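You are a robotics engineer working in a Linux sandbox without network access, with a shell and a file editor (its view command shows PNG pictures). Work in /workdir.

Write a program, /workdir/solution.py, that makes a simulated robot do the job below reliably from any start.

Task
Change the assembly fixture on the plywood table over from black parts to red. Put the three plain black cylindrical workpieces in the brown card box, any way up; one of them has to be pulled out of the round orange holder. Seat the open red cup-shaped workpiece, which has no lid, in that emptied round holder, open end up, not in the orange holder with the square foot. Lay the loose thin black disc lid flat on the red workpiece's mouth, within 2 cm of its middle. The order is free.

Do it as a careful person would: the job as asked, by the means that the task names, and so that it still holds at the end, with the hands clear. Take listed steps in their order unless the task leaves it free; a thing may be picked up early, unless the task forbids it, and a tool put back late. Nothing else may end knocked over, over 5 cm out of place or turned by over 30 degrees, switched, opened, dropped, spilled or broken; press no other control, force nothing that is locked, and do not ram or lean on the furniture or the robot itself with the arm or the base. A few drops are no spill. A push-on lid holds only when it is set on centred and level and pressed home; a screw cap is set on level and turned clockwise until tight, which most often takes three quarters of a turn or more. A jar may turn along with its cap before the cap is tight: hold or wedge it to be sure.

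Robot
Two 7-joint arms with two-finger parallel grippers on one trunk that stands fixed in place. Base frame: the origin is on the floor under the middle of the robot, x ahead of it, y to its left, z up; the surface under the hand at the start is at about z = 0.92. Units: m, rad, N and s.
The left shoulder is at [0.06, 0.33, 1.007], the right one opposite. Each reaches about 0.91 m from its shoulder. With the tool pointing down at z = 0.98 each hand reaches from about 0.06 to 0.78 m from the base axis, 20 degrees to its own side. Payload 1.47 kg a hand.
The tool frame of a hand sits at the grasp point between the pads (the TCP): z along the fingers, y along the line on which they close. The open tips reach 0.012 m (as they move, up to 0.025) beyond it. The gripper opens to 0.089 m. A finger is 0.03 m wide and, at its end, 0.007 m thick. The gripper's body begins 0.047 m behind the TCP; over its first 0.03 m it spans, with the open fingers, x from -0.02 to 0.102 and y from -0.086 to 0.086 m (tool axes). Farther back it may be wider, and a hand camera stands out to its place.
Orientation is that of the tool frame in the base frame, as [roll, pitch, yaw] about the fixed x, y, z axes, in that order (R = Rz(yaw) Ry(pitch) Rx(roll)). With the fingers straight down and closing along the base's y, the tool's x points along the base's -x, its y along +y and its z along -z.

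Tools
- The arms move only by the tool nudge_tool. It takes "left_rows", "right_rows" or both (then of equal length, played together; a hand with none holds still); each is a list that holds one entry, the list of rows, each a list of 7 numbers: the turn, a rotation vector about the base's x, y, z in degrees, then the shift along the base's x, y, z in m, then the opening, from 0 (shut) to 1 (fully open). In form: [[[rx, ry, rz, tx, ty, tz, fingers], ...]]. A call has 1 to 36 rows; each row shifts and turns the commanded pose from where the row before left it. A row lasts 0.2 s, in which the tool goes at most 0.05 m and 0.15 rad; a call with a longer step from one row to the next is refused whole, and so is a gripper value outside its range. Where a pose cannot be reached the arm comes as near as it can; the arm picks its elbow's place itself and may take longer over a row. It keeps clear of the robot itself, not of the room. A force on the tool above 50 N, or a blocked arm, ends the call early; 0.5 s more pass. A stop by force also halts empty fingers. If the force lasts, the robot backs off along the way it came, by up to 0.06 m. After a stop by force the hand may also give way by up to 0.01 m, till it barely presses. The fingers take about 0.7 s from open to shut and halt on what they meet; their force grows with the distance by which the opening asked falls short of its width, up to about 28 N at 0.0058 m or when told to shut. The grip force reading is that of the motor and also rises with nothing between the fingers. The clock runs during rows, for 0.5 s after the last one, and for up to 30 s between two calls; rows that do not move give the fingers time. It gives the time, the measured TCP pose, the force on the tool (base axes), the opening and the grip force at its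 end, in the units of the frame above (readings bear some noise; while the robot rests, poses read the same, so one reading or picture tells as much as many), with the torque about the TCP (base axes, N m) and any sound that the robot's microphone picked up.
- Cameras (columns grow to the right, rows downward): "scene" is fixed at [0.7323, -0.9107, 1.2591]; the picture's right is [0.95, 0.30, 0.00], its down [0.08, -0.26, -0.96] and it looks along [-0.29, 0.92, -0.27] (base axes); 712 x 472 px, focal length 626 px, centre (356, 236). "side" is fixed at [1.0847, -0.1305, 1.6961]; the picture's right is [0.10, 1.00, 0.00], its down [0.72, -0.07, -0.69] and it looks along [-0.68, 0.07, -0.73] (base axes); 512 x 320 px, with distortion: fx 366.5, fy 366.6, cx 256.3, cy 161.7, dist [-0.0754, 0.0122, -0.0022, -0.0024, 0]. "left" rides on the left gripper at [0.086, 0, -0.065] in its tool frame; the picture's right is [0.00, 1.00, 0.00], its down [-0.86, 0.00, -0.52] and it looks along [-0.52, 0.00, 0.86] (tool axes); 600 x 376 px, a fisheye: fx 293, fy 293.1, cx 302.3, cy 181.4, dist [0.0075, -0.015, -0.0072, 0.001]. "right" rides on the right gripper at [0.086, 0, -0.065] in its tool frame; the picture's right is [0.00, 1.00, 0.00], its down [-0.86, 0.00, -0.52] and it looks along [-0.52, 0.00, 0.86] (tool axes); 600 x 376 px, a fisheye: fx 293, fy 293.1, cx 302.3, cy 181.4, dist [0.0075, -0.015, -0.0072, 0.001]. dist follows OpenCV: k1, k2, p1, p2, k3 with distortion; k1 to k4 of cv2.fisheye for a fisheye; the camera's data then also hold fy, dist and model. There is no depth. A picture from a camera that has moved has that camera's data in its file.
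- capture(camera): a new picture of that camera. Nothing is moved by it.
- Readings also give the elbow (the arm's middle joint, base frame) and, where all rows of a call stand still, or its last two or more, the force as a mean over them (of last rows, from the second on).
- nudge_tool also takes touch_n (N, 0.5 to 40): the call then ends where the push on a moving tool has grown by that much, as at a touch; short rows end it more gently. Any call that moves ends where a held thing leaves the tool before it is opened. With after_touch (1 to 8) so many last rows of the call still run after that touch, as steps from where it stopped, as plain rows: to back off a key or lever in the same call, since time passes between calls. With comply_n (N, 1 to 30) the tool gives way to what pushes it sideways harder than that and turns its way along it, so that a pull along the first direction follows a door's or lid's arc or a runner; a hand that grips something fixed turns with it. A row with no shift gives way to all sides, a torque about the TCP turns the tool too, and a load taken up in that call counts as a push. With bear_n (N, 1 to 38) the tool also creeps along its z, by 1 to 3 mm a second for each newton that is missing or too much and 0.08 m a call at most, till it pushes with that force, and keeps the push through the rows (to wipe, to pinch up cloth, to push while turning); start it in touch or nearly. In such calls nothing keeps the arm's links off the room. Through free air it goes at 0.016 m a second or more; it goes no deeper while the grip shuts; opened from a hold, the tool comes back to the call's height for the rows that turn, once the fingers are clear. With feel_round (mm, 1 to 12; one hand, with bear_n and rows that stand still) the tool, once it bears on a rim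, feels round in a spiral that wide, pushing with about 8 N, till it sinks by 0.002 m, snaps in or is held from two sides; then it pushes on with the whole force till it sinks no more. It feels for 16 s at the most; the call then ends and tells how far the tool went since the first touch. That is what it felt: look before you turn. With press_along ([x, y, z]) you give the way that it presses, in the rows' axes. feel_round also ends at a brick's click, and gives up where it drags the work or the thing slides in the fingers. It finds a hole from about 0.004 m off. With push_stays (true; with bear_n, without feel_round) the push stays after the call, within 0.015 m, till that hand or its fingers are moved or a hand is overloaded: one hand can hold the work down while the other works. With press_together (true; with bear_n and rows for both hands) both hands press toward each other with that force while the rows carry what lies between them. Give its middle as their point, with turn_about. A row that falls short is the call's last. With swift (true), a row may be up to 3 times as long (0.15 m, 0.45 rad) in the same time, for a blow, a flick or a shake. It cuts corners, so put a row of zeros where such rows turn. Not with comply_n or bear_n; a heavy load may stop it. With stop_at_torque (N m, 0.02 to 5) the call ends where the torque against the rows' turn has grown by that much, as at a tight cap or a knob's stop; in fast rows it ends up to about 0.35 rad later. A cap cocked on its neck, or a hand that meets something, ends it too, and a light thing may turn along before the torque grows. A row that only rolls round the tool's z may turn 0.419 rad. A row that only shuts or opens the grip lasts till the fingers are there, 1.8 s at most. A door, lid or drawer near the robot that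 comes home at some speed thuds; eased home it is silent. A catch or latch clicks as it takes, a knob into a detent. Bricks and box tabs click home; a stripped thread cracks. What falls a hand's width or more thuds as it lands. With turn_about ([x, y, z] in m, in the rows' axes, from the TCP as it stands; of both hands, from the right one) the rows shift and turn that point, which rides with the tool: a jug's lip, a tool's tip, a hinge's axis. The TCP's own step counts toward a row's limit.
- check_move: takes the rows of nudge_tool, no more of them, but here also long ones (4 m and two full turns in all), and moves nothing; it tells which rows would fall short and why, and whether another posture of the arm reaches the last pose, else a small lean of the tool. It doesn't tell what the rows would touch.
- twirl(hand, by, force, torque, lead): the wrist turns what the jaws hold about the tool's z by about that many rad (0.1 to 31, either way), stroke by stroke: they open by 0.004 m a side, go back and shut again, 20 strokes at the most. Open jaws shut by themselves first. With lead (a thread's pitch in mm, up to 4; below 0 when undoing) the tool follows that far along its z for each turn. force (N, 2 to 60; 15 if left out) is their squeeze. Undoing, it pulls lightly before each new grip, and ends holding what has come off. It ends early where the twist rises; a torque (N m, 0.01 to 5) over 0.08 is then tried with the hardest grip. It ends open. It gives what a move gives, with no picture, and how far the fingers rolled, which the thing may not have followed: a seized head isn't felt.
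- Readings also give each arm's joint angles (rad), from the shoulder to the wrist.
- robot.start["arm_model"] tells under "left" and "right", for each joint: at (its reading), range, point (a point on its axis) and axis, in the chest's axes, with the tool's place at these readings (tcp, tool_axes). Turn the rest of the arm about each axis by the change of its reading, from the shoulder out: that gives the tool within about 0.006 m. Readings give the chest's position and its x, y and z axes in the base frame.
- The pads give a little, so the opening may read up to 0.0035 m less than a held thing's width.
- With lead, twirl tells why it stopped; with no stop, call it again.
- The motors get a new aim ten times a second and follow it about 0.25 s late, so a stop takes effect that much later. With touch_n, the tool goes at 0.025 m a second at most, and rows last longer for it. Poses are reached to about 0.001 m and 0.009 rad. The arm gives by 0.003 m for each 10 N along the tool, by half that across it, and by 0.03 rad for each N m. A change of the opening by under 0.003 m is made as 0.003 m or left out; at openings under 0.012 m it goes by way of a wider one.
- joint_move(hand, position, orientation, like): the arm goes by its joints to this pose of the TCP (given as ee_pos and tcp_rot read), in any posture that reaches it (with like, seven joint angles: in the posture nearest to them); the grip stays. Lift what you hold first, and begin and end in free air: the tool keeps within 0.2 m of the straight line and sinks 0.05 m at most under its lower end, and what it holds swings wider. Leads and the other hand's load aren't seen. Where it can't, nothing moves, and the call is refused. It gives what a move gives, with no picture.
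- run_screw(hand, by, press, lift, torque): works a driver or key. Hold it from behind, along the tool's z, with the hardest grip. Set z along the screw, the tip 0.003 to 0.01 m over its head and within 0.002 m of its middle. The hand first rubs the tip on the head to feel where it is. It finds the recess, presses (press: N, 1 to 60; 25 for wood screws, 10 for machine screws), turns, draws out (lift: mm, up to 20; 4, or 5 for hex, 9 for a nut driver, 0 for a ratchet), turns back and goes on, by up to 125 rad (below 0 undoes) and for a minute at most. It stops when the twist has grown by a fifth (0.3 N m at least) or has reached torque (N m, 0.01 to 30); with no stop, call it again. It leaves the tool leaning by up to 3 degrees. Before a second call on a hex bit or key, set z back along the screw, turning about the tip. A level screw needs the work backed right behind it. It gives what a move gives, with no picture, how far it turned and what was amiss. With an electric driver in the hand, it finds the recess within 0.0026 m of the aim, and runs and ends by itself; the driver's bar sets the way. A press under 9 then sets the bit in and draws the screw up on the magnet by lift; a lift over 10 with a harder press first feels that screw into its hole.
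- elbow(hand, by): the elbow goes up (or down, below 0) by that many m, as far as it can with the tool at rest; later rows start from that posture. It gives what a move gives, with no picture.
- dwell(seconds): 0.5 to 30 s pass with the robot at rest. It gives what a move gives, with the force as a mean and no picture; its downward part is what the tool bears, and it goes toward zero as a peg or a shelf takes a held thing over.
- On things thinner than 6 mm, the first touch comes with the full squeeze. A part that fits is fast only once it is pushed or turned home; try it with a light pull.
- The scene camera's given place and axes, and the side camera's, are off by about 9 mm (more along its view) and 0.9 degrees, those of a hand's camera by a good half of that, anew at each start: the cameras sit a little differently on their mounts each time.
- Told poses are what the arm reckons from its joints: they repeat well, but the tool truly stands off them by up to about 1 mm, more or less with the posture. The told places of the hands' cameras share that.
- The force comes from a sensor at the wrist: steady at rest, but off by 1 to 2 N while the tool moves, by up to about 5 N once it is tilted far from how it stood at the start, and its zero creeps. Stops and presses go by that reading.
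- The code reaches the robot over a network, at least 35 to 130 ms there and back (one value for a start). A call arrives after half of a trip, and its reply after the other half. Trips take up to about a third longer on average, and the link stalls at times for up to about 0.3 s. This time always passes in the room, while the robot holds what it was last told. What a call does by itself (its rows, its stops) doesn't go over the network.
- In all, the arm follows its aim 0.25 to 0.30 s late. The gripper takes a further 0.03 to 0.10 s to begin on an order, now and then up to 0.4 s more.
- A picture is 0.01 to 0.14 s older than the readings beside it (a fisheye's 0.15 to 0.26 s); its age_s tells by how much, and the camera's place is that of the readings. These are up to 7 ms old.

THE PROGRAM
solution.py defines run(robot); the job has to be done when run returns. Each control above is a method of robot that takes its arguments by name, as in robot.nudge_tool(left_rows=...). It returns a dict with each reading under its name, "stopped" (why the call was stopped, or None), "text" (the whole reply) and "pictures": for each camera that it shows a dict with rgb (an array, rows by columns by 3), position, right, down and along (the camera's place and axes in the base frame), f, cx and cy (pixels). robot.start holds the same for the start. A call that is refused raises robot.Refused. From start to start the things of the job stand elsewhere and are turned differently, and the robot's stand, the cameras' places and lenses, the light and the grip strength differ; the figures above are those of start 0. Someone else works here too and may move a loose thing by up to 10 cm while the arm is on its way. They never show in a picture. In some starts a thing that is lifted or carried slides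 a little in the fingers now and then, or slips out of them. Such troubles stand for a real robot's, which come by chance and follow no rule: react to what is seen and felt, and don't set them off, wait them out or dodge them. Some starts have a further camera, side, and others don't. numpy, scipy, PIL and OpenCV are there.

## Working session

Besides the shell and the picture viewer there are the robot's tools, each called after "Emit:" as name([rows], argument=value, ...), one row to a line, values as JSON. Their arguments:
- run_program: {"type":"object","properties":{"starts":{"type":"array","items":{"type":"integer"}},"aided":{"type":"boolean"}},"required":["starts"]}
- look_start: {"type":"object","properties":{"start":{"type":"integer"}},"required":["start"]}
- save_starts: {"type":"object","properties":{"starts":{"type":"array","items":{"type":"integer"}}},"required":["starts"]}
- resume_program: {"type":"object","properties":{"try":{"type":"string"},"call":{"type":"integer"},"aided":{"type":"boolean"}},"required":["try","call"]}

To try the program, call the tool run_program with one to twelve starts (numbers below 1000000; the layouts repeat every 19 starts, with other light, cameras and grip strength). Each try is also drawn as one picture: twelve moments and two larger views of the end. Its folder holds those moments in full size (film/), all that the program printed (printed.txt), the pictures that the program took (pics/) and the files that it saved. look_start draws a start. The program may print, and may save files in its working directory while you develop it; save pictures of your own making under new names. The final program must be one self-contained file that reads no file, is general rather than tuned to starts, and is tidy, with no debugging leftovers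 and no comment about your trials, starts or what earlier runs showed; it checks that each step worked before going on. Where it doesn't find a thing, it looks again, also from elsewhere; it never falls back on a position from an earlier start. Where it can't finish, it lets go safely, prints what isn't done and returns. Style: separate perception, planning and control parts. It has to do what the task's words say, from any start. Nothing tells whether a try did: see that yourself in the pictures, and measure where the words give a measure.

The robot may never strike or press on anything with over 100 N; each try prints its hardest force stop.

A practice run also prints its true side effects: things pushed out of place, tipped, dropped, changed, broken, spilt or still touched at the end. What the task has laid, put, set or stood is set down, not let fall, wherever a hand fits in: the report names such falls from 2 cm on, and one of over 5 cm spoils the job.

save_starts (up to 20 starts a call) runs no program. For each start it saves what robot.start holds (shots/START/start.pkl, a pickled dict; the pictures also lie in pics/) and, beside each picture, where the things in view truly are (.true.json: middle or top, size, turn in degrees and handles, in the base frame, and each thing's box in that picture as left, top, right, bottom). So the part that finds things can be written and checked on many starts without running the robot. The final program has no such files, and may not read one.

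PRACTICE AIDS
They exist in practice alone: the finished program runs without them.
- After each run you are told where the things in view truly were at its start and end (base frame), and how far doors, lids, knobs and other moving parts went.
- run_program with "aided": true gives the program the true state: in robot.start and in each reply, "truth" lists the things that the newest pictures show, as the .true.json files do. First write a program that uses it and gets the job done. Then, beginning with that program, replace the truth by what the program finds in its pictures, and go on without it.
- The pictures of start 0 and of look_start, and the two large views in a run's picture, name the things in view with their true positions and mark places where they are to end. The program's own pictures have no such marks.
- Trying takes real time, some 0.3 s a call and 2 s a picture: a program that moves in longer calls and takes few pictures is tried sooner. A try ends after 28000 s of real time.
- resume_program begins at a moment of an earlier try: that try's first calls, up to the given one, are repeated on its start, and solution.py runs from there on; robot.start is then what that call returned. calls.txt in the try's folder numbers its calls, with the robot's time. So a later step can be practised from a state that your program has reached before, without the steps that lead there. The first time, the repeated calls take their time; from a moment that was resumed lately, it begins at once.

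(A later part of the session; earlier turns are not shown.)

View /workdir/my/m.png

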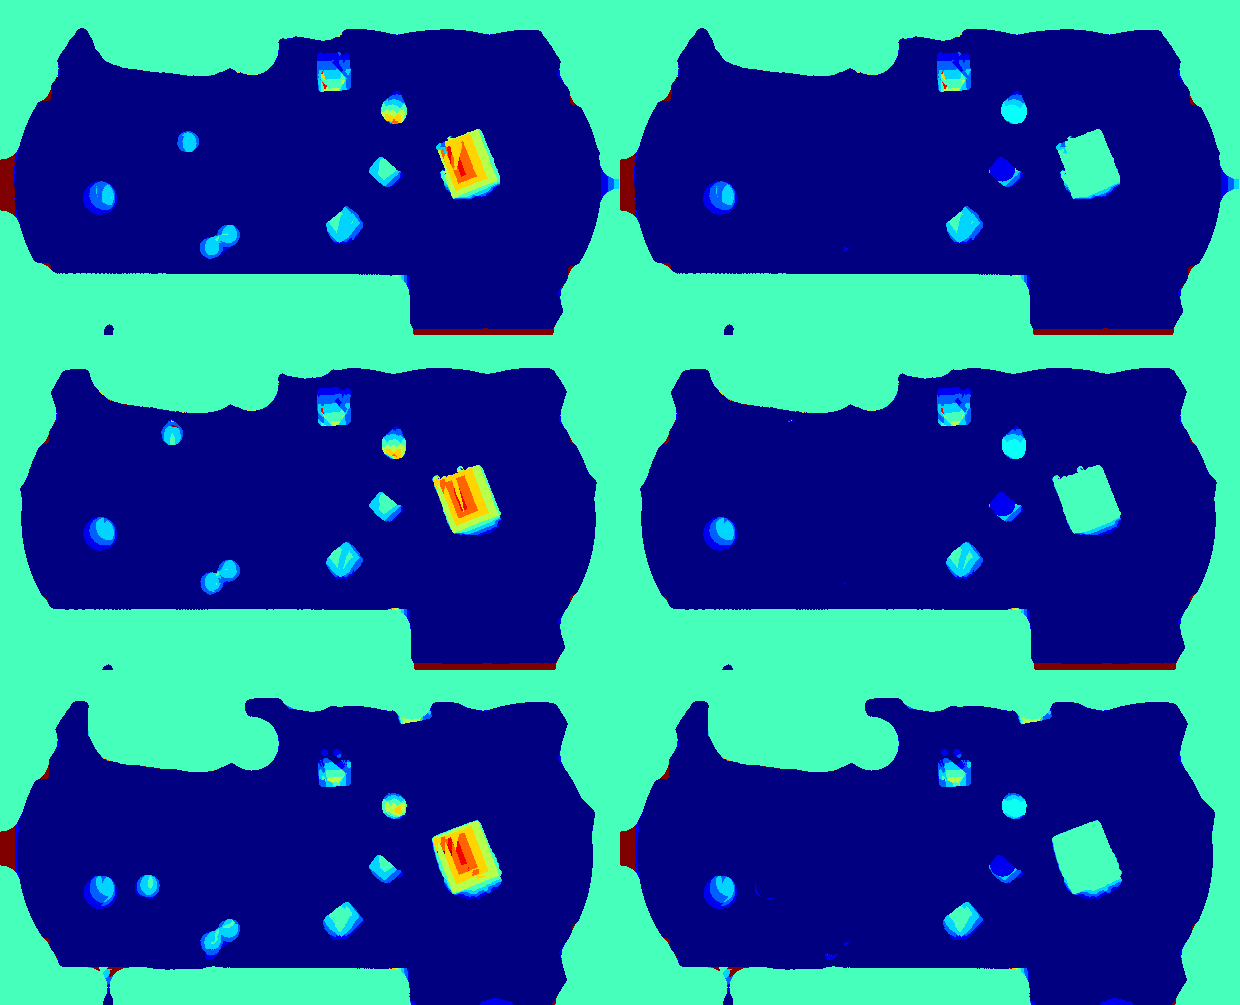

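```bash
cd /workdir && wc -l src/*.py && cat build.sh && cat src/00_head.py
```

```text
  112 src/00_head.py
  608 src/10_perception.py
  252 src/20_planning.py
  155 src/30_control.py
  295 src/40_job.py
   57 src/90_debug.py
   37 src/exp_arm.py
 1516 total
#!/bin/bash
cd /workdir
cat src/00_head.py src/10_perception.py src/20_planning.py src/30_control.py src/40_job.py > solution.py
if [ "$1" != "final" ]; then cat src/90_debug.py >> solution.py; fi
python3 -c "import ast;ast.parse(open('solution.py').read())" && wc -l solution.py
"""Changes the assembly fixture over from black parts to red.

Perception finds the parts by fitting their outlines in the hand cameras' pictures,
planning chooses grips and places, control moves the arms, and the job ties them together.
Units are metres, radians and newtons, in the base frame unless said otherwise.
"""
import itertools
from dataclasses import dataclass, field, replace

import cv2
import numpy as np
from scipy.ndimage import binary_fill_holes, distance_transform_edt, gaussian_filter1d
from scipy.optimize import least_squares
from scipy.spatial.transform import Rotation

MM = 0.001
DEG = np.pi / 180
UP = np.array([0.0, 0.0, 1.0])

TABLE_Z = 0.92
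SHOULDER = {"left": np.array([0.06, 0.33, 1.007]), "right": np.array([0.06, -0.33, 1.007])}
FULL_GAP = 89 * MM
WORK_AREA = (0.25, -0.62), (0.92, 0.62)


def turn(vector):
    """The rotation matrix of a rotation vector."""
    return Rotation.from_rotvec(vector).as_matrix()


def rotvec(matrix):
    return Rotation.from_matrix(matrix).as_rotvec()


def yawed(angle):
    return turn(UP * angle)


def swing(axis):
    """The least rotation that takes the vertical to this unit axis."""
    normal = np.cross(UP, axis)
    size = np.linalg.norm(normal)
    return turn((normal / size if size > 1e-9 else np.array([1.0, 0.0, 0.0])) * np.arctan2(size, axis[2]))


def bearing(vector):
    return np.arctan2(vector[1], vector[0])


def level(angle):
    """The level unit vector with this bearing."""
    return np.array([np.cos(angle), np.sin(angle), 0.0])


def wrap(angle):
    return (angle + np.pi) % (2 * np.pi) - np.pi


def at_height(point, z):
    return np.array([point[0], point[1], z])


def apart(a, b):
    """The level distance between two points."""
    return float(np.hypot(a[0] - b[0], a[1] - b[1]))


def tool_frame(yaw, back=UP):
    """Tool axes with the camera's side at this bearing and the wrist in the direction back."""
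    return swing(back) @ yawed(yaw) @ np.diag([1.0, -1.0, -1.0])


def leaning_frame(yaw, lean):
    """Tool axes with the camera's side at this bearing and the wrist leaned away from that side."""
    return tool_frame(yaw) @ turn([0, lean, 0])


def tool_yaw(frame):
    return bearing(swing(-frame[:, 2]).T @ frame[:, 0])



def unit(vector):
    return vector / np.linalg.norm(vector)


@dataclass(frozen=True, eq=False)
class Pose:
    """The place of a TCP and its tool axes."""
    position: np.ndarray
    frame: np.ndarray

    def shifted(self, shift):
        return Pose(self.position + shift, self.frame)

    def backed(self, distance):
        """Drawn back along the fingers."""
        return self.shifted(-distance * self.frame[:, 2])

    def raised_to(self, z):
        return Pose(at_height(self.position, max(z, self.position[2])), self.frame)

    def to_base(self, points):
        return points @ self.frame.T + self.position

    def carrying(self, held):
        """A thing given in the tool frame, as it stands in the base frame."""
        return replace(held, centre=self.to_base(held.centre), frame=self.frame @ held.frame)

    def gripping(self, thing):
        """A thing given in the base frame, as it stands in the tool frame."""
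        return replace(thing, centre=(thing.centre - self.position) @ self.frame, frame=self.frame.T @ thing.frame)
```

```bash
cd /workdir && cat src/10_perception.py | head -420
```

```text
# ---------------------------------------------------------------------------- the parts and the hand

RADIUS = 20 * MM            # of the workpieces and the lid
PIECE_HEIGHT = 25 * MM
MOUTH_RADIUS = 15 * MM
LID_EDGE = 2.4 * MM         # thickness of the lid's brim
LID_BOSS = 3.5 * MM         # the boss under the brim
HOLDER_FLOOR = 6 * MM       # heights over the holder's foot
HOLDER_TOP = 46 * MM
HOLDER_BORE = 20.5 * MM     # radius inside its two walls
BOX_HALF = np.array([60, 50, 30]) * MM
BOX_WALL = 3 * MM
FINGER_HALF_WIDTH = 15 * MM


def tip_reach(gap):
    """How far the fingertips stand beyond the TCP at this opening."""
    return float(np.interp(gap / MM, [0, 18, 39, 49, 58, 71, 89],
                           [24.3, 25.0, 24.0, 22.7, 21.3, 18.2, 12.2])) * MM


def lathe(profile, first=0, last=360, count=41):
    """Corners of a solid turned from (radius, height) pairs in mm, between two angles in degrees."""
    angles = np.linspace(first, last, count) * DEG
    return np.vstack([np.c_[r * np.cos(angles), r * np.sin(angles), np.full(count, z)]
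                      for r, z in profile]) * MM


def cuboid(xs, ys, zs):
    return np.array(list(itertools.product(xs, ys, zs)))


@dataclass(frozen=True, eq=False)
class Shape:
    """A kind of thing: its convex solids, and the colour that sets it off from the table."""
    name: str
    solids: tuple
    colour: str


DRUM = lathe([(19.3, -12.5), (20, -11.8), (20, 11.8), (19.3, 12.5)])
PIECE = Shape("black workpiece", (DRUM,), "black")
CUP = Shape("red workpiece", (DRUM,), "red")
LID = Shape("lid", (lathe([(19.6, -1.2), (20, -0.6), (20, 0.4), (19.3, 1.2)]),), "black")
BOX = Shape("box", (cuboid(*np.c_[-BOX_HALF, BOX_HALF]),), "brown")
HOLDER = Shape("round holder", (lathe([(26, 0), (26, 4)]),) + tuple(
    lathe([(20.5, 4), (25.2, 4), (20.5, 45.5), (25.2, 45.5)], side + first, side + first + 15.5, 3)
    for side in (90, 270) for first in (-31, -15.5, 0, 15.5)), "orange")


@dataclass(eq=False)
class Thing:
    """A shape at a pose. The score is the share of its outline that the pictures bear out."""
    shape: Shape
    centre: np.ndarray
    frame: np.ndarray
    score: float = 0.0

    @property
    def axis(self):
        return self.frame[:, 2]

    @property
    def tilt(self):
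        return float(np.arccos(min(1.0, abs(self.axis[2]))))

    @property
    def yaw(self):
        return bearing(self.frame[:, 0])

    def solids(self):
        return [solid @ self.frame.T + self.centre for solid in self.shape.solids]


def finger_solids(gap):
    """Convex solids round both fingers and their links, in the tool frame."""
    tip, half = tip_reach(gap), gap / 2
    solids = []
    for side in (-1, 1):
        solids.append(cuboid((-0.017, 0.017), side * (half + np.array([-0.0005, 0.016])), (tip - 0.05, tip + 0.001)))
        solids.append(cuboid((-0.017, 0.017), side * (half + np.array([-0.004, 0.05])), (tip - 0.08, tip - 0.035)))
    return solids


# ---------------------------------------------------------------------------- perception

class Camera:
    """What has been learnt of a hand's camera."""

    def __init__(self):
        self.offset = np.zeros(6)   # shift and turn from its told pose, in its own axes
        self.wood = None            # the table's colour as it sees it
        self.calibrated = False


class View:
    """One picture of a hand's fisheye camera, with the solids of the hand that block its sight."""

    def __init__(self, picture, camera, blinds):
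        self.rgb = np.asarray(picture["rgb"], np.float32)
        self.camera, self.blinds = camera, blinds
        self.told_position = np.array(picture["position"], float)
        self.told_frame = turn(rotvec(np.array([picture["right"], picture["down"], picture["along"]]).T))
        self.focal = np.array([picture["f"], picture.get("fy", picture["f"])])
        self.middle = np.array([picture["cx"], picture["cy"]])
        self.lens = np.array(picture["dist"], float)
        self.update()

    def update(self):
        """Takes over the camera's newest calibration."""
        self.position, self.frame = self.pose(self.camera.offset)
        clear = np.zeros(self.rgb.shape[:2], np.uint8)
        cv2.circle(clear, tuple(self.middle.astype(int)), int(0.98 * self.focal[0]), 1, -1)
        clear[:2] = clear[-18:] = clear[:, :2] = clear[:, -2:] = 0
        for solid in self.blinds:
            cv2.fillConvexPoly(clear, cv2.convexHull(self.project(solid).round().astype(np.int32)), 0)
        self.clear = clear.astype(np.float32)
        colours = self.rgb[::4, ::4][clear[::4, ::4] > 0]
        red, green, blue = colours.T
        warm = (red > 1.04 * blue) & (green > 0.6 * red) & (green >= np.percentile(green, 60))
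        self.wood = np.median(colours[warm], axis=0) if warm.sum() > 50 else np.array([150.0, 128.0, 110.0])
        self.likeness = self.colour_maps()

    def pose(self, offset):
        return self.told_position + self.told_frame @ offset[:3], self.told_frame @ turn(offset[3:6])

    def local(self, points):
        return (points - self.position) @ self.frame

    def project(self, points):
        local = self.local(points)
        off_axis = np.hypot(local[..., 0], local[..., 1]) + 1e-12
        angle = np.minimum(np.arctan2(off_axis, local[..., 2]), 1.4)
        bent = angle * np.polyval(np.r_[self.lens[::-1], 1], angle ** 2)
        return local[..., :2] * (bent / off_axis)[..., None] * self.focal + self.middle

    def sight_lines(self, pixels):
        """Unit vectors through these pixels, in the camera's axes."""
        flat = (pixels - self.middle) / self.focal
        bent = np.linalg.norm(flat, axis=1) + 1e-12
        angle = bent
        for _ in range(8):
            angle = bent / np.polyval(np.r_[self.lens[::-1], 1], angle ** 2)
        return np.c_[flat * (np.sin(angle) / bent)[:, None], np.cos(angle)]

    def contrast(self, colour):
        """A picture that falls across the outline of a thing of this colour; 1 is the table's brightness."""
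        red, green, _ = np.moveaxis(self.rgb / self.wood, 2, 0)
        return red - green if colour in ("red", "orange") else -(red + green) / 2

    def colour_maps(self):
        """For each colour a picture of how well each pixel has it, from 0 to 1."""
        wood = self.wood if self.camera.wood is None else self.camera.wood * self.wood[1] / self.camera.wood[1]
        relative = (cv2.GaussianBlur(self.rgb, (0, 0), 1.0) / wood + 0.02).astype(np.float32)
        shade = relative[..., 1]
        redness, blueness = np.log(relative[..., 0] / shade), np.log(relative[..., 2] / shade)
        reddish, cool = ramp(redness, 0.35, 0.6), ramp(blueness - redness, 0.14, 0.26)
        return {"black": ramp(shade, 0.7, 0.5) * ramp(redness, 0.3, 0.15) * cool,
                "brown": ramp(shade, 0.85, 0.65) * ramp(redness, 0.3, 0.2),
                "table": ramp(shade, 0.55, 0.7) * ramp(redness, 0.35, 0.25) * (1 - cool),
                "slate": ramp(relative[..., 2] - relative[..., 0], 0.0, 0.2),
                "bright": ramp(relative[..., 0], 0.0, 1.0),
                "red": reddish * ramp(blueness, 0.14, 0.28),
                "orange": reddish * ramp(blueness, 0.28, 0.14)}


def ramp(values, zero, one):
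    return np.clip((values - zero) / (one - zero), 0, 1).astype(np.float32)


def sample(image, pixels, how=cv2.INTER_LINEAR):
    pixels = np.asarray(pixels, np.float32)
    if pixels.ndim == 2:
        return np.concatenate([sample(image, pixels[None, first:first + 30000], how)[0]
                               for first in range(0, len(pixels), 30000)])
    return cv2.remap(image, pixels[..., 0], pixels[..., 1], how)


def plane_grid(low, high, cell, z):
    xs, ys = np.meshgrid(np.arange(low[0], high[0], cell), np.arange(low[1], high[1], cell))
    return np.dstack([xs, ys, np.full(xs.shape, z)])


def wood_grain(view, grid):
    """The picture laid on the table's plane: its fine grain, and where there is nothing but grain."""
    pixels = view.project(grid)
    shade = np.log(sample(view.rgb[..., 1:].mean(axis=2), pixels, cv2.INTER_CUBIC).clip(0) + 5)
    grain = cv2.GaussianBlur(shade, (0, 0), 1.0) - cv2.GaussianBlur(shade, (0, 0), 4.0)
    near = np.linalg.norm(grid - view.position, axis=2) < 0.42
    bare = (sample(view.likeness["table"] * view.clear, pixels) > 0.5) & (abs(grain) < 0.07) & near
    return grain, cv2.erode(bare.astype(np.uint8), np.ones((37, 37))) > 0


def grain_shift(patch, window):
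    """Where the patch lies in the window, from its middle, in cells; None without a sharp match."""
    match = cv2.matchTemplate(window, patch, cv2.TM_CCOEFF_NORMED)
    row, column = np.unravel_index(match.argmax(), match.shape)
    if match[row, column] < 0.55 or min(row, column) == 0 or max(row, column) == len(match) - 1:
        return None
    m = match[row - 1:row + 2, column - 1:column + 2].astype(float)
    slope = np.array([m[1, 2] - m[1, 0], m[2, 1] - m[0, 1]]) / 2
    skew = (m[0, 2] + m[2, 0] - m[0, 0] - m[2, 2]) / 4
    bend = np.array([[2 * m[1, 1] - m[1, 2] - m[1, 0], skew], [skew, 2 * m[1, 1] - m[2, 1] - m[0, 1]]])
    if np.linalg.eigvalsh(bend)[0] < 0.01:
        return None
    return np.linalg.solve(bend, slope) + np.array([column, row]) - len(match) // 2


def grain_matches(views, grid, cell, span):
    """Pairs of views with the sight lines in which both see the same spots of grain."""
    grains = [wood_grain(view, grid) for view in views]
    half, edge = 16, 16 + span
    pairs = []
    for a, b in itertools.combinations(range(len(views)), 2):
        shared = (grains[a][1] & grains[b][1])[edge:-edge:24, edge:-edge:24]
        spots = []
        for row, column in np.argwhere(shared) * 24 + edge:
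            shift = grain_shift(grains[a][0][row - half:row + half + 1, column - half:column + half + 1],
                                grains[b][0][row - edge:row + edge + 1, column - edge:column + edge + 1])
            if shift is not None:
                spots.append((grid[row, column], grid[row, column] + np.r_[shift * cell, 0]))
        if spots:
            pairs.append([(views[k], views[k].sight_lines(views[k].project(points)))
                          for k, points in zip((a, b), np.swapaxes(spots, 0, 1))])
    return pairs


def calibrate(views):
    """Finds how the camera sits on its mount: so that the table's grain lines up in these views."""
    camera, cell = views[0].camera, 0.8 * MM
    camera.wood = np.median([view.wood for view in views], axis=0)
    places = np.array([view.position[:2] for view in views])
    grid = plane_grid(places.min(axis=0) - 0.17, places.max(axis=0) + 0.17, cell, TABLE_Z)
    spread = np.r_[np.full(3, 5 * MM), np.full(3, 0.5 * DEG)]

    def spots(view, lines, offset):
        position, frame = view.pose(offset)
        lines = lines @ frame.T
        return (position + lines * (TABLE_Z - position[2]) / lines[:, 2:])[:, :2]

    def misses(offset):
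        gaps = [(spots(*a, offset) - spots(*b, offset)).ravel() / MM for a, b in pairs]
        return np.concatenate(gaps + [0.3 * offset / spread])

    for span, scale in ((36, 6.0), (10, 1.0), (3, 0.3)):
        pairs = grain_matches(views, grid, cell, span)
        if sum(len(a[1]) for a, _ in pairs) < 25:
            return
        camera.offset = least_squares(misses, camera.offset, loss="cauchy", f_scale=scale, x_scale=spread).x
        for view in views:
            view.update()
    camera.calibrated = np.median(abs(misses(camera.offset))) < 0.7


def outline(view, thing, covers=()):
    """Points on the thing's outline in this view, with their pixels and outward normals."""
    solids = thing.solids()
    hulls = []
    for solid in solids + [solid for cover in covers for solid in cover.solids()]:
        local = view.local(solid)
        flat = (local[:, :2] / np.maximum(local[:, 2:], 0.02) * view.focal).astype(np.float32)
        order = cv2.convexHull(flat, returnPoints=False)[:, 0]
        hulls.append((solid[order], flat[order]))
    points, ways = [], []
    for k, (corners, flat) in enumerate(hulls[:len(solids)]):
        sides = np.roll(flat, -1, axis=0) - flat
        lengths = np.linalg.norm(sides, axis=1) + 1e-9
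        ends = np.r_[0, np.cumsum(lengths)]
        marks = np.arange(1.0, ends[-1], max(2.0, ends[-1] / 250))
        side = np.searchsorted(ends, marks) - 1
        share = ((marks - ends[side]) / lengths[side])[:, None]
        beside = flat[side] + sides[side] * share + 1.5 * sides[side][:, ::-1] * (1, -1) / lengths[side, None]
        free = np.ones(len(marks), bool)
        for _, other in hulls[:k] + hulls[k + 1:]:
            edges, reach = np.roll(other, -1, axis=0) - other, beside[:, None] - other
            free &= (edges[:, 0] * reach[..., 1] - edges[:, 1] * reach[..., 0] < 0).any(axis=1)
        way = (np.roll(corners, -1, axis=0) - corners)[side]
        points.append((corners[side] + way * share)[free])
        ways.append(way[free])
    points, ways = np.vstack(points), np.vstack(ways)
    if len(points) == 0:
        return points, np.zeros((0, 2)), np.zeros((0, 2))
    pixels = view.project(points)
    along = view.project(points + 1e-4 * ways / np.linalg.norm(ways, axis=1)[:, None]) - pixels
    normals = along[:, ::-1] * (1, -1) / (np.linalg.norm(along, axis=1)[:, None] + 1e-12)
    seen = sample(view.clear, pixels + 2 * normals) > 0.99
    return points[seen], pixels[seen], normals[seen]


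def edge_offsets(image, pixels, normals, span):
    """How far along each normal the picture falls most steeply; NaN where it has no edge."""
    steps = np.arange(-span - 2, span + 2.01, 0.25)
    profiles = sample(image, pixels[:, None] + normals[:, None] * steps[:, None], cv2.INTER_CUBIC)
    falls = -4 * gaussian_filter1d(profiles, 2.5, axis=1, order=1)
    best = falls[:, 8:-8].argmax(axis=1) + 8
    before, peak, after = (falls[np.arange(len(best)), best + k] for k in (-1, 0, 1))
    offsets = steps[best] + 0.125 * (before - after) / np.minimum(before - 2 * peak + after, -1e-9)
    return np.where((peak > 0.025) & (peak >= before) & (peak >= after), offsets, np.nan)


def fit(thing, views, slack, axes=np.eye(3), covers=(), spans=(8, 6, 4, 3, 2, 2)):
    """Moves the thing till its outline lies on the edges in the views.

    slack holds how far its pose may be off: three shifts along the given axes and three turns about them.
    """
    slack = np.asarray(slack, float)
    free = slack > 0
    images = [view.contrast(thing.shape.colour) for view in views]
    moved = np.zeros(free.sum())
    thing = replace(thing, score=0.0)
    for span in spans:
        rates, offsets = [], []
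        for view, image in zip(views, images):
            points, pixels, normals = outline(view, thing, covers)
            if len(points) < 10:
                continue
            motions = [np.broadcast_to(axis, points.shape) for axis in axes.T]
            motions += [np.cross(axis, points - thing.centre) for axis in axes.T]
            shifted = view.project(points + 1e-5 * np.array(motions)[free])
            rates.append((((shifted - pixels) * normals).sum(axis=2) * 1e5).T)
            offsets.append(edge_offsets(image, pixels, normals, span))
        if not rates:
            return replace(thing, score=0.0)
        rates, offsets = np.vstack(rates) * slack[free], np.concatenate(offsets)
        found = np.isfinite(offsets)
        rates, offsets, step = rates[found], offsets[found], np.zeros(len(moved))
        for _ in range(6):
            weights = 0.3 / (1 + ((offsets - rates @ step) / (span / 4)) ** 2)
            step = np.linalg.solve(rates.T @ (rates * weights[:, None]) + np.eye(len(step)),
                                   rates.T @ (weights * offsets) - moved)
        moved += step
        change = np.zeros(6)
        change[free] = step * slack[free]
        thing = Thing(thing.shape, thing.centre + axes @ change[:3], turn(axes @ change[3:]) @ thing.frame,
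                      float((abs(offsets - rates @ step) < 0.45 * span).sum() / len(found)))
    return thing


def sees(view, point, margin=RADIUS, reach=0.45):
    """Whether the view shows this point and its surroundings, from near enough."""
    around = point + margin * np.array([[0, 0, 0], [1, 0, 0], [-1, 0, 0], [0, 1, 0], [0, -1, 0]])
    return np.linalg.norm(point - view.position) < reach and sample(view.clear, view.project(around)).mean() > 0.7


def blobs(views, colour, low, high, heights, inner, outer, least):
    """Places where the views agree on a patch of this colour that fills the inner radius but not the outer."""
    cell = inner / 7
    size = np.arange(-int(outer / cell) - 2, int(outer / cell) + 3) * cell
    radii = np.hypot(*np.meshgrid(size, size))
    disc, ring = radii < inner, abs(radii - outer) < 1.5 * cell
    kernel = (disc / disc.sum() - ring / ring.sum()).astype(np.float32)
    maps = [np.dstack([view.likeness[colour] * view.clear, view.clear]) for view in views]
    peaks = []
    for z in heights:
        grid = plane_grid(low, high, cell, z)
        total = np.zeros(grid.shape[:2] + (2,), np.float32)
        for view, layers in zip(views, maps):
            nearness = np.exp(-(np.linalg.norm(grid - view.position, axis=2) / 0.25) ** 2).astype(np.float32)
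            total += sample(layers, view.project(grid)) * nearness[..., None]
        rating = cv2.filter2D(total[..., 0] / (total[..., 1] + 0.003), -1, kernel)
        tops = (rating > least) & (rating == cv2.dilate(rating, np.ones((7, 7))))
        peaks += [(rating[row, column], grid[row, column]) for row, column in np.argwhere(tops)]
    places = []
    for _, place in sorted(peaks, key=lambda peak: -peak[0]):
        if all(apart(place, other) > 1.5 * inner for other in places):
            places.append(place)
    return places


def best_of(things):
    return max(things, key=lambda thing: thing.score, default=None)


def nearest_views(views, point, margin=RADIUS):
    """The nearest views of the point, all of one camera if that has enough of them."""
    showing = sorted((view for view in views if sees(view, point, margin)),
                     key=lambda view: np.linalg.norm(view.position - point))
    own = [view for view in showing if view.camera is showing[0].camera]
    return (own if len(own) >= 3 else showing)[:4]


def sightings(views, table, colour, heights, inner, outer, least, margin=RADIUS):
    """The patches of this colour over the table that two views or more show, each with its nearest views."""
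    places = [place for place in blobs(views, colour, *WORK_AREA, heights, inner, outer, least) if table.holds(place)]
    pairs = [(place, nearest_views(views, place, margin)) for place in places]
    return [(place, near) for place, near in pairs if len(near) >= 2]


def colour_share(views, points, colour):
    """How much of these points the views show in this colour."""
    pixels = [view.project(points) for view in views]
    seen = np.array([sample(view.clear, spots) for view, spots in zip(views, pixels)])
    like = np.array([sample(view.likeness[colour], spots) for view, spots in zip(views, pixels)])
    return float((seen * like).sum() / (seen.sum() + 1e-6))


class Table:
    """The table top as a survey shows it, in cells of a grid: its extent, its bare parts, and what stands on it."""
    CELL = 2 * MM

    def __init__(self, views):
        self.grid = plane_grid(*WORK_AREA, self.CELL, TABLE_Z)
        seen, bare = self.backdrop(views, self.grid)
        free = (seen & bare).any(axis=0)
        self.extent = binary_fill_holes(self.closed(~self.closed(~free, 0.008), 0.04))
        self.to_mark = self.distances(free & ((seen & ~bare).sum(axis=0) < 2))
        covered = ~self.closed(free, 0.007)
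        self.to_thing = self.distances(~covered)
        # Nothing stands as high as a point behind which some view shows bare table.
        self.heights = np.where(self.extent, 0.0, 2 * BOX_HALF[2])
        covered &= self.extent
        for height in np.arange(15, 136, 15) * MM:
            if covered.any():
                self.heights[covered] = height
                seen, bare = self.backdrop(views, self.grid[covered] + UP * height)
                covered[covered] = ~(seen & bare).any(axis=0)

    @staticmethod
    def backdrop(views, points):
```

```bash
cd /workdir && cat src/10_perception.py | tail -n +421
```

```text
        """For each view and point: whether the view shows it, and whether it shows bare table there."""
        pixels = [view.project(points) for view in views]
        seen = [(sample(view.clear, spots) > 0.99) & (np.linalg.norm(points - view.position, axis=-1) < 0.42)
                for view, spots in zip(views, pixels)]
        bare = [sample(cv2.erode(view.likeness["table"], np.ones((3, 3))), spots) > 0.5
                for view, spots in zip(views, pixels)]
        return np.array(seen), np.array(bare)

    def distances(self, mask):
        return distance_transform_edt(mask) * self.CELL

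    def closed(self, mask, radius):
        """The mask with its gaps of up to this radius filled."""
        return self.distances(self.distances(~mask) <= radius) > radius

    def cells(self, points):
        index = np.round((points[..., :2] - self.grid[0, 0, :2]) / self.CELL).astype(int)
        return index[..., 1].clip(0, self.grid.shape[0] - 1), index[..., 0].clip(0, self.grid.shape[1] - 1)

    def holds(self, place):
        return self.extent[self.cells(lathe([(15, 0)], count=9) + place)].any()

    def limit_height(self, thing, height=None):
        """Takes note that nothing stands higher than this where the thing is; by default, than its top."""
        corners = np.vstack(thing.solids())
        reach = np.linalg.norm(corners[:, :2] - thing.centre[:2], axis=1).max() + 0.006
        under = np.linalg.norm(self.grid[..., :2] - thing.centre[:2], axis=2) < reach
        height = corners[:, 2].max() - TABLE_Z if height is None else height
        self.heights[under] = np.minimum(self.heights[under], height)

    def tops(self, points):
        """The z up to which things may stand at these points."""
        return TABLE_Z + self.heights[self.cells(points)]


def stands_out(thing, views, covers=()):
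    """The share of the thing's outline that has its colour inside and another colour outside."""
    marks = []
    for view in views:
        _, pixels, normals = outline(view, thing, covers)
        if len(pixels):
            inside, outside = (sample(view.likeness[thing.shape.colour], pixels + k * normals) for k in (-3, 3.5))
            marks += list((inside > 0.4) & (outside < 0.5))
    return float(np.mean(marks)) if len(marks) > 20 else 0.0


def fit_workpiece(shape, place, views, covers=()):
    """The workpiece at this place, standing or else leaning or lying on its side."""
    standing = Thing(shape, at_height(place, TABLE_Z + PIECE_HEIGHT / 2), np.eye(3))
    standing = fit(standing, views, (0.01, 0.01, 0.003, 0, 0, 0), covers=covers)
    if standing.score > 0.8:
        return standing
    tries = [fit(Thing(shape, place, np.eye(3)), views, (0.01, 0.01, 0.01, 0.2, 0.2, 0), covers=covers)]
    tries += [fit(Thing(shape, at_height(place, TABLE_Z + RADIUS), swing(level(yaw))), views,
                  (0.01, 0.01, 0.004, 0, 0, 0.5), covers=covers) for yaw in np.arange(0, 180, 45) * DEG]
    other = best_of(tries)
    return other if other.score > standing.score + 0.08 else standing


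def fit_part(colour, place, views, covers=()):
    """The workpiece or lid of this colour that suits the views best at this place."""
    if colour == "red":
        return fit_workpiece(CUP, place, views, covers)
    lid = fit(Thing(LID, place, np.eye(3)), views, (0.01, 0.01, 0.01, 0.3, 0.3, 0), covers=covers,
              spans=(9, 8, 6, 4, 3, 2, 2))
    return best_of([fit_workpiece(PIECE, place, views, covers), lid])


def neighbours(thing, things):
    return [other for other in things if 0.03 < apart(other.centre, thing.centre) < 0.08]


def find_parts(views, table, covers=()):
    """The black workpieces, red workpieces and lids that the views show on the table."""
    heights = TABLE_Z + np.array([4, 13, 24, 35, 46, 58]) * MM
    guesses = []
    for colour in ("black", "red"):
        for place, near in sightings(views, table, colour, heights, 16 * MM, 28 * MM, 0.4):
            guess = fit_part(colour, place, near, covers)
            if guess.score > 0.4 and stands_out(guess, near, covers) > 0.35:
                guesses.append((guess, near))
    parts = []
    for part, near in sorted(guesses, key=lambda guess: -guess[0].score):
        beside = neighbours(part, [guess for guess, _ in guesses])
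        if beside:
            part = fit_part(part.shape.colour, part.centre, near, beside + list(covers))
        if (part.score > 0.6 and stands_out(part, near, beside + list(covers)) > 0.55
                and -0.004 < part.centre[2] - TABLE_Z < 0.075
                and all(np.linalg.norm(part.centre - other.centre) > 0.012 for other in parts)):
            parts.append(with_mouth(part, near))
    return parts


def hollow(view, centre, axis):
    """Whether the end of a red workpiece that faces along this axis is open: darker inside than on its rim."""
    end = centre + axis * PIECE_HEIGHT / 2
    rim, inside = (lathe([(radius, 0) for radius in radii]) @ swing(axis).T + end for radii in ((17.5,), (6, 9, 12)))
    return colour_share([view], inside, "bright") < 0.8 * colour_share([view], rim, "bright")


def with_mouth(part, views):
    """A red workpiece with its axis pointing out of its mouth; any other part as it is."""
    if part.shape is not CUP:
        return part
    view = max(views, key=lambda view: abs(unit(view.position - part.centre) @ part.axis))
    facing = part.axis * np.sign((view.position - part.centre) @ part.axis)
    return replace(part, frame=swing(facing if hollow(view, part.centre, facing) else -facing))


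def refit(part, views, covers=()):
    """The part fitted afresh in near views; None if it isn't there any more."""
    shift = 0.004 if len(views) > 1 else 0.0005
    tip = 0.1 if len(views) > 1 and (part.shape is LID or part.tilt > 0) else 0
    part = fit(part, views, (0.006, 0.006, shift, tip, tip, tip), covers=covers, spans=(12, 9, 6, 4, 3, 2, 2))
    return part if part.score > 0.5 and stands_out(part, views, covers) > 0.5 else None


def fit_held(held, pose, view):
    """The held thing in the tool frame: as it was, unless the view shows that it has slid or pivoted."""
    seen = pose.gripping(fit(pose.carrying(held), [view], (0.002, 0.0005, 0.004, 0, 0.05, 0), axes=pose.frame,
                             spans=(16, 12, 9, 6, 4, 3, 2, 2)))
    shifted = np.linalg.norm((seen.centre - held.centre)[::2]) > 2 * MM or seen.axis @ held.axis < np.cos(6 * DEG)
    return seen if shifted and seen.score > 0.6 else held


def seated(shape, holder):
    """A workpiece as it stands in the holder, or the lid as it lies on that workpiece."""
    height = PIECE_HEIGHT + LID_EDGE / 2 if shape is LID else PIECE_HEIGHT / 2
    return Thing(shape, holder.centre + UP * (HOLDER_FLOOR + height), np.eye(3))


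def lies_flat(lid, holder):
    """Whether the lid lies level on the workpiece in the holder."""
    miss = lid.centre - seated(LID, holder).centre
    return lid.tilt < 7 * DEG and abs(miss[2]) < 5 * MM and np.hypot(*miss[:2]) < 0.01


def fit_holder(holder, views, filled, covers=(), spans=(8, 6, 4, 3, 2, 2)):
    sink = 0.004 if len(views) > 1 else 0
    for some in (spans[:-2], spans[-2:]):
        content = [seated(PIECE, holder)] if filled else []
        holder = fit(holder, views, (0.01, 0.01, sink, 0, 0, 0.4), covers=content + list(covers), spans=some)
    return holder


def find_holder(views, table):
    """The orange holder with the round foot, or None."""
    tries = [fit_holder(Thing(HOLDER, at_height(place, TABLE_Z + 0.004), yawed(yaw)), near, filled)
             for place, near in sightings(views, table, "orange", [TABLE_Z + 0.015], 27 * MM, 48 * MM, 0.15, 0.03)
             for yaw in np.arange(0, 180, 30) * DEG for filled in (True, False)]
    return best_of([holder for holder in tries if holder.score > 0.55])


def holder_content(holder, view):
    """The shapes in the holder, from the bottom up, as a view through the gap between its walls shows them."""
    floor = holder.centre + UP * HOLDER_FLOOR
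    facing = bearing(view.position - floor) / DEG
    flank = lathe([(20, 12), (20, 15), (20, 18)], facing - 30, facing + 30, 13) + floor
    top = lathe([(radius, PIECE_HEIGHT / MM) for radius in (5, 9, 13, 17.5)]) + floor
    if colour_share([view], top, "black") > 0.5:
        return [CUP, LID] if colour_share([view], flank, "bright") > 0.5 else [PIECE]
    is_cup = colour_share([view], top, "red") > 0.5 and hollow(view, seated(CUP, holder).centre, UP)
    return [CUP] if is_cup else []


def fit_box(box, views, covers=(), spans=(24, 18, 12, 8, 5, 3)):
    return fit(box, views, (0.02, 0.02, 0, 0, 0, 0.3), covers=covers, spans=spans)


def find_box(views, table):
    """The card box, or None."""
    tries = [fit_box(Thing(BOX, place, yawed(yaw)), near)
             for place, near in sightings(views, table, "brown", [TABLE_Z + BOX_HALF[2]], 48 * MM, 90 * MM, 0.3, 0.04)
             for yaw in np.arange(0, 180, 22.5) * DEG]
    return best_of([box for box in tries if box.score > 0.45])


def in_box(box, point, margin=0.0):
    return bool(np.all(abs((point - box.centre) @ box.frame) < BOX_HALF - margin))


def box_content(box, view):
    """The black workpieces that a view from straight above shows in the box; their tops are bluer than the card."""
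    floor = TABLE_Z + BOX_WALL
    places = blobs([view], "slate", box.centre - 0.11, box.centre + 0.11, [floor + PIECE_HEIGHT], 18 * MM, 25 * MM, 0.11)
    return [Thing(PIECE, at_height(place, floor + PIECE_HEIGHT / 2), np.eye(3))
            for place in places if in_box(box, place, 0.8 * RADIUS)
            and colour_share([view], lathe([(5, 0), (12, 0)]) + place, "slate") > 0.5]
```

```bash
cd /workdir && cat src/20_planning.py
```

```text
# ---------------------------------------------------------------------------- planning

LOOK_Z = TABLE_Z + 0.14         # least height of the empty hand's TCP on its way across the table
CARRY_Z = TABLE_Z + 0.11        # the same with a part, which then clears the box and the holder
CAMERA_PLACE = np.array([0.086, 0, -0.065])
GRIP_GAP = 54 * MM              # opening on the way down round a part
GRIP_DEPTH = 13 * MM            # how far the tips go down a standing workpiece
BOX_GAP = 44 * MM               # opening that lets go in the box
TIPPING_LEAN = -30 * DEG        # of a grip that can then turn the part by a right angle


@dataclass
class Grip:
    """A way to take a part, and what it is for: to use the part, to tip it over, or to shift it."""
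    cost: float
    side: str
    yaw: float
    lean: float
    purpose: str


def outward(side):
    return 1 if side == "left" else -1


def heading(side, position):
    return bearing(position - SHOULDER[side])


def nearer_side(position):
    return min(SHOULDER, key=lambda side: apart(position, SHOULDER[side]))


def all_yaws(side, position):
    return heading(side, position) + np.arange(-135, 136, 7.5) * DEG


def within_reach(side, pose):
    """Whether the wrist is near enough to the shoulder, and the last joint is off its stops."""
    back, out = -pose.frame[:, 2], pose.position - SHOULDER[side]
    wrist = out + 0.247 * back - 0.076 * unit(out - back * (out @ back))
    twist = wrap(tool_yaw(pose.frame) - bearing(out))
    return 0.25 < np.linalg.norm(wrist) < 0.643 and abs(twist) < 155 * DEG


def leaned_into_reach(side, pose):
    """The pose with the wrist leaned toward the shoulder as far as the reach calls for."""
    axis = level(heading(side, pose.position) - np.pi / 2)
    for angle in np.arange(0, 46, 3) * DEG:
        leaned = Pose(pose.position, turn(axis * angle) @ pose.frame)
        if within_reach(side, leaned):
            return leaned
    return pose


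def park_pose(side):
    return Pose(np.array([0.47, 0.46 * outward(side), TABLE_Z + 0.23]), tool_frame(-90 * DEG * outward(side)))


def survey_poses(side, round_number):
    """Poses from which a hand's camera sees its half of the table; each round looks from other places."""
    shift = [(0, 0, 0), (-0.04, 0.05, 0), (0.03, 0.02, -0.02)][round_number % 3]
    looks = [(0.55, 0.36, 0.22, -90), (0.55, 0.17, 0.22, -90), (0.51, -0.02, 0.19, -90), (0.57, 0.24, 0.18, 0),
             (0.51, -0.02, 0.19, 90), (0.55, 0.17, 0.22, 90), (0.55, 0.36, 0.22, 90)]
    return [leaned_into_reach(side, Pose((np.array(look[:3]) + shift) * (1, outward(side), 1) + UP * TABLE_Z,
                                         tool_frame(look[3] * DEG * outward(side)))) for look in looks]


def view_pose(side, target, yaw, z=LOOK_Z, slant=24 * DEG, lean=0.0):
    """The pose at height z that puts the camera on the side yaw of the target, at this slant from above it."""
    frame = leaning_frame(yaw, lean)
    camera = frame @ CAMERA_PLACE
    aside = np.tan(slant) * (z + camera[2] - target[2]) * level(yaw)
    return leaned_into_reach(side, Pose(at_height(target + aside - camera, z), frame))


def across(side, position, yaw, prefer=None):
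    """The yaw at right angles to this one that is nearer to the preferred one, or else twists the wrist less."""
    ahead = heading(side, position)
    twist = 0.0 if prefer is None else np.clip(wrap(prefer - ahead), -50 * DEG, 50 * DEG)
    return min((yaw - np.pi / 2, yaw + np.pi / 2), key=lambda other: abs(wrap(other - ahead) - twist))


def carry_height(table, start, goal):
    """The height of the TCP at which a held part clears what stands along the straight way."""
    way = np.linspace(start, goal, 60)[:, None] + lathe([(radius, 0) for radius in range(0, 60, 4)])
    return max(CARRY_Z, table.tops(way).max() + 0.045)


def crowding(pose, table, others=()):
    """How badly the open hand at this pose is in the way of what stands on the table."""
    tip, half = tip_reach(GRIP_GAP), GRIP_GAP / 2
    sides = np.array([[-1], [1]])
    fingers = pose.to_base(cuboid(np.linspace(-0.018, 0.018, 7), (sides * (half + np.array([0, 0.008, 0.016]))).ravel(),
                                  (tip, tip - 0.02)))
    body = pose.to_base(np.vstack([plane_grid(low, high, 0.006, z).reshape(-1, 3) for low, high, z in (
        ((-0.021, -0.078), (0.022, 0.079), tip - 0.055), ((-0.03, -0.096), (0.031, 0.097), -0.04),
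        ((0.03, -0.045), (0.115, 0.046), -0.04), ((-0.06, -0.06), (0.061, 0.061), -0.1))]))
    cost = 0.3 * (table.tops(fingers) > fingers[:, 2]).sum() + np.sqrt((table.tops(body) > body[:, 2]).sum())
    for other in others:
        room = np.linalg.norm(fingers[:, :2] - other.centre[:2], axis=1).min() - RADIUS
        cost += max(0.0, 8 - room / MM)
    return cost


def pose_cost(side, pose, table, prefer, others=()):
    """Infinite out of reach; else the crowding, and a little for the turn from the preferred yaw."""
    if not (within_reach(side, pose) and within_reach(side, pose.backed(0.03))):
        return np.inf
    ahead = heading(side, pose.position)
    return crowding(pose, table, others) + 0.3 * abs(wrap(tool_yaw(pose.frame) - ahead) - wrap(prefer - ahead))


def is_lying(part):
    return part.tilt > 50 * DEG


def is_right_way_up(part):
    return part.shape is not CUP or part.axis[2] > np.cos(50 * DEG)


def grip_pose(part, yaw, lean=0.0):
    """The pose that grips the part across its diameter, with the camera's side nearest to yaw."""
    axis = part.axis * (1 if part.axis[2] >= 0 else -1)
    closing = level(yaw - np.pi / 2)
    if part.tilt > 6 * DEG:
        slope = unit(np.cross(UP, axis))
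        closing = slope * np.sign(slope @ closing)
    closing = unit(closing - axis * (closing @ axis))
    back = turn(closing * lean) @ (UP if is_lying(part) else axis)
    pad = 6 * MM    # from a fingertip to the spot that holds
    if is_lying(part):
        hold = part.centre + part.axis * (pad if lean else 0)
    elif part.shape is LID:
        hold = part.centre + axis * (pad - LID_EDGE / 2 - LID_BOSS / 2)
    else:
        hold = part.centre + axis * (pad + PIECE_HEIGHT / 2 - GRIP_DEPTH)
    return Pose(hold + back * (tip_reach(2 * RADIUS) - pad), np.c_[np.cross(back, closing), closing, -back])


def choose_grip(side, part, table, others, prefer):
    """The next grip on a part that this hand needs: its own if it can, else one that tips or shifts the part."""
    def best(purpose, sides, leans, ends=(0, np.pi)):
        grips = []
        for hand, lean in itertools.product(sides, leans):
            yaws = bearing(part.axis) + np.array(ends) if part.tilt > 6 * DEG else all_yaws(hand, part.centre)
            wish = prefer if purpose == "use" else heading(hand, part.centre)
            grips += [Grip(pose_cost(hand, grip_pose(part, yaw, lean), table, wish, others) + 3 * abs(lean),
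                           hand, yaw, lean, purpose) for yaw in yaws]
        return min(grips, key=lambda grip: grip.cost)

    if is_right_way_up(part):
        grip = best("use", [side], [0.0])
    else:
        grip = best("tip", SHOULDER, [TIPPING_LEAN], (0,) if is_lying(part) else (0, np.pi))
        grip.cost = grip.cost if grip.cost < 4 else np.inf
    if grip.cost == np.inf:
        grip = best("shift", SHOULDER, [0.0] if part.shape is LID else np.array([0, -12, 12, -24, 24]) * DEG)
    return grip if grip.cost < np.inf else None


def resting_lean(held):
    """The least lean of the tool at which the held thing stands or lies level."""
    return (np.arctan2(held.axis[0], -held.axis[2]) + np.pi / 4) % (np.pi / 2) - np.pi / 4


def resting_pose(held, place, yaw, lean):
    """The pose that sets the held thing down on this place."""
    pose = Pose(np.zeros(3), leaning_frame(yaw, lean))
    thing = pose.carrying(held)
    return pose.shifted(place - at_height(thing.centre, np.vstack(thing.solids())[:, 2].min()))


def choose_free_spot(table, sides, near, reach=0.63):
    """A bare, even place on the table within this distance of these shoulders, not far from near."""
    rating = 2 * np.minimum(table.to_mark, 0.035) + np.minimum(table.to_thing, 0.09)
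    rating -= 0.03 * np.linalg.norm(table.grid[..., :2] - near[:2], axis=2)
    for side in sides:
        distance = np.linalg.norm(table.grid[..., :2] - SHOULDER[side][:2], axis=2)
        rating[(distance < 0.42) | (distance > reach)] = -1
    return table.grid[np.unravel_index(rating.argmax(), rating.shape)]


def choose_rest(side, pose, held, table, taker, tip_over):
    """The pose that sets the held thing on a free spot, from where the taker's hand or a tipping grip can go on."""
    lean = resting_lean(held) + (np.pi / 2 if tip_over else 0)
    thing = Pose(pose.position, leaning_frame(0, lean)).carrying(held)
    if is_right_way_up(thing):
        spot = choose_free_spot(table, {side, taker}, pose.position)
        prefer = tool_yaw(pose.frame)
    else:
        spot = choose_free_spot(table, {side}, pose.position, 0.53)
        prefer = heading(side, spot) - (bearing(thing.axis) if is_lying(thing) else 0)
    poses = [resting_pose(held, spot, yaw, lean) for yaw in all_yaws(side, spot)]
    return min(poses, key=lambda rest: pose_cost(side, rest, table, prefer))


def choose_holder_yaw(side, holder, table):
    """The better of the two tool yaws at which the fingers close through the gaps between the holder's walls."""
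    costs = {yaw: pose_cost(side, grip_pose(seated(PIECE, holder), yaw), table, heading(side, holder.centre))
             for yaw in (holder.yaw - np.pi / 2, holder.yaw + np.pi / 2)}
    return min(costs, key=costs.get) if min(costs.values()) < np.inf else None


def entry_pose(held, holder, yaw, tilt, inset, depth):
    """The pose with the held thing tilted away from the camera, its low edge by the top of the wall on that side.

    The low edge is depth under the wall's top, and the thing's flank is inset short of the wall.
    """
    toward = -level(yaw)
    axis = np.cos(tilt) * UP + np.sin(tilt) * toward
    spoke = np.cos(tilt) * toward - np.sin(tilt) * UP
    height = LID_EDGE if held.shape is LID else PIECE_HEIGHT
    overhang = min(max(depth, 0) * np.tan(tilt), height * np.sin(tilt))
    edge = holder.centre + UP * (HOLDER_TOP - depth) + toward * (HOLDER_BORE - inset - overhang)
    frame = leaning_frame(yaw, resting_lean(held) + tilt)
    return Pose(edge - RADIUS * spoke + height / 2 * axis - frame @ held.centre, frame)


def finger_thickness(height):
    """A finger's thickness at this height over its tip."""
    return np.interp(height / MM, [0, 9, 10, 38, 42, 48, 58, 76], [7, 7, 13, 13, 20, 24, 32, 48]) * MM


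def choose_box_slot(box, content, count):
    """A spot and a closing direction, in the box's axes, for the next of count workpieces that are to go in."""
    inner = BOX_HALF[:2] - BOX_WALL
    spots = plane_grid(-inner + RADIUS + MM, inner - RADIUS, 2 * MM, 0).reshape(-1, 3)[:, :2]
    spots, closing = np.vstack([spots, spots]), np.repeat(np.eye(2), len(spots), axis=0)
    span = BOX_GAP / 2 + finger_thickness(2 * BOX_HALF[2] - BOX_WALL - PIECE_HEIGHT + GRIP_DEPTH)
    room = (inner - abs(spots) - np.where(closing > 0, span, RADIUS)).min(axis=1)
    spots, closing, room = (values[room > MM] for values in (spots, closing, room))
    hand = np.where(closing > 0, BOX_GAP / 2 + finger_thickness(GRIP_DEPTH), FINGER_HALF_WIDTH)

    def room_beside(other):
        to_hand = np.linalg.norm(np.maximum(abs(spots - other) - hand, 0), axis=1) - RADIUS
        return np.minimum(np.linalg.norm(spots - other, axis=1) - 2 * RADIUS, to_hand)

    def best(room, count):
        """The least room in the best run of so many placings, and its first placing."""
        if count <= 1:
            return room.max(), room.argmax()
        return max((min(room[k], best(np.minimum(room, between[k]), count - 1)[0]) + 0.01 * room[k], k)
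                   for k in np.flatnonzero(room >= min(2 * MM, room.max())))

    between = [room_beside(spot) for spot in spots]
    for piece in content:
        room = np.minimum(room, room_beside(((piece.centre - box.centre) @ box.frame)[:2]))
    k = best(room, count)[1]
    return np.r_[spots[k], BOX_WALL - BOX_HALF[2]], bearing(closing[k])
```

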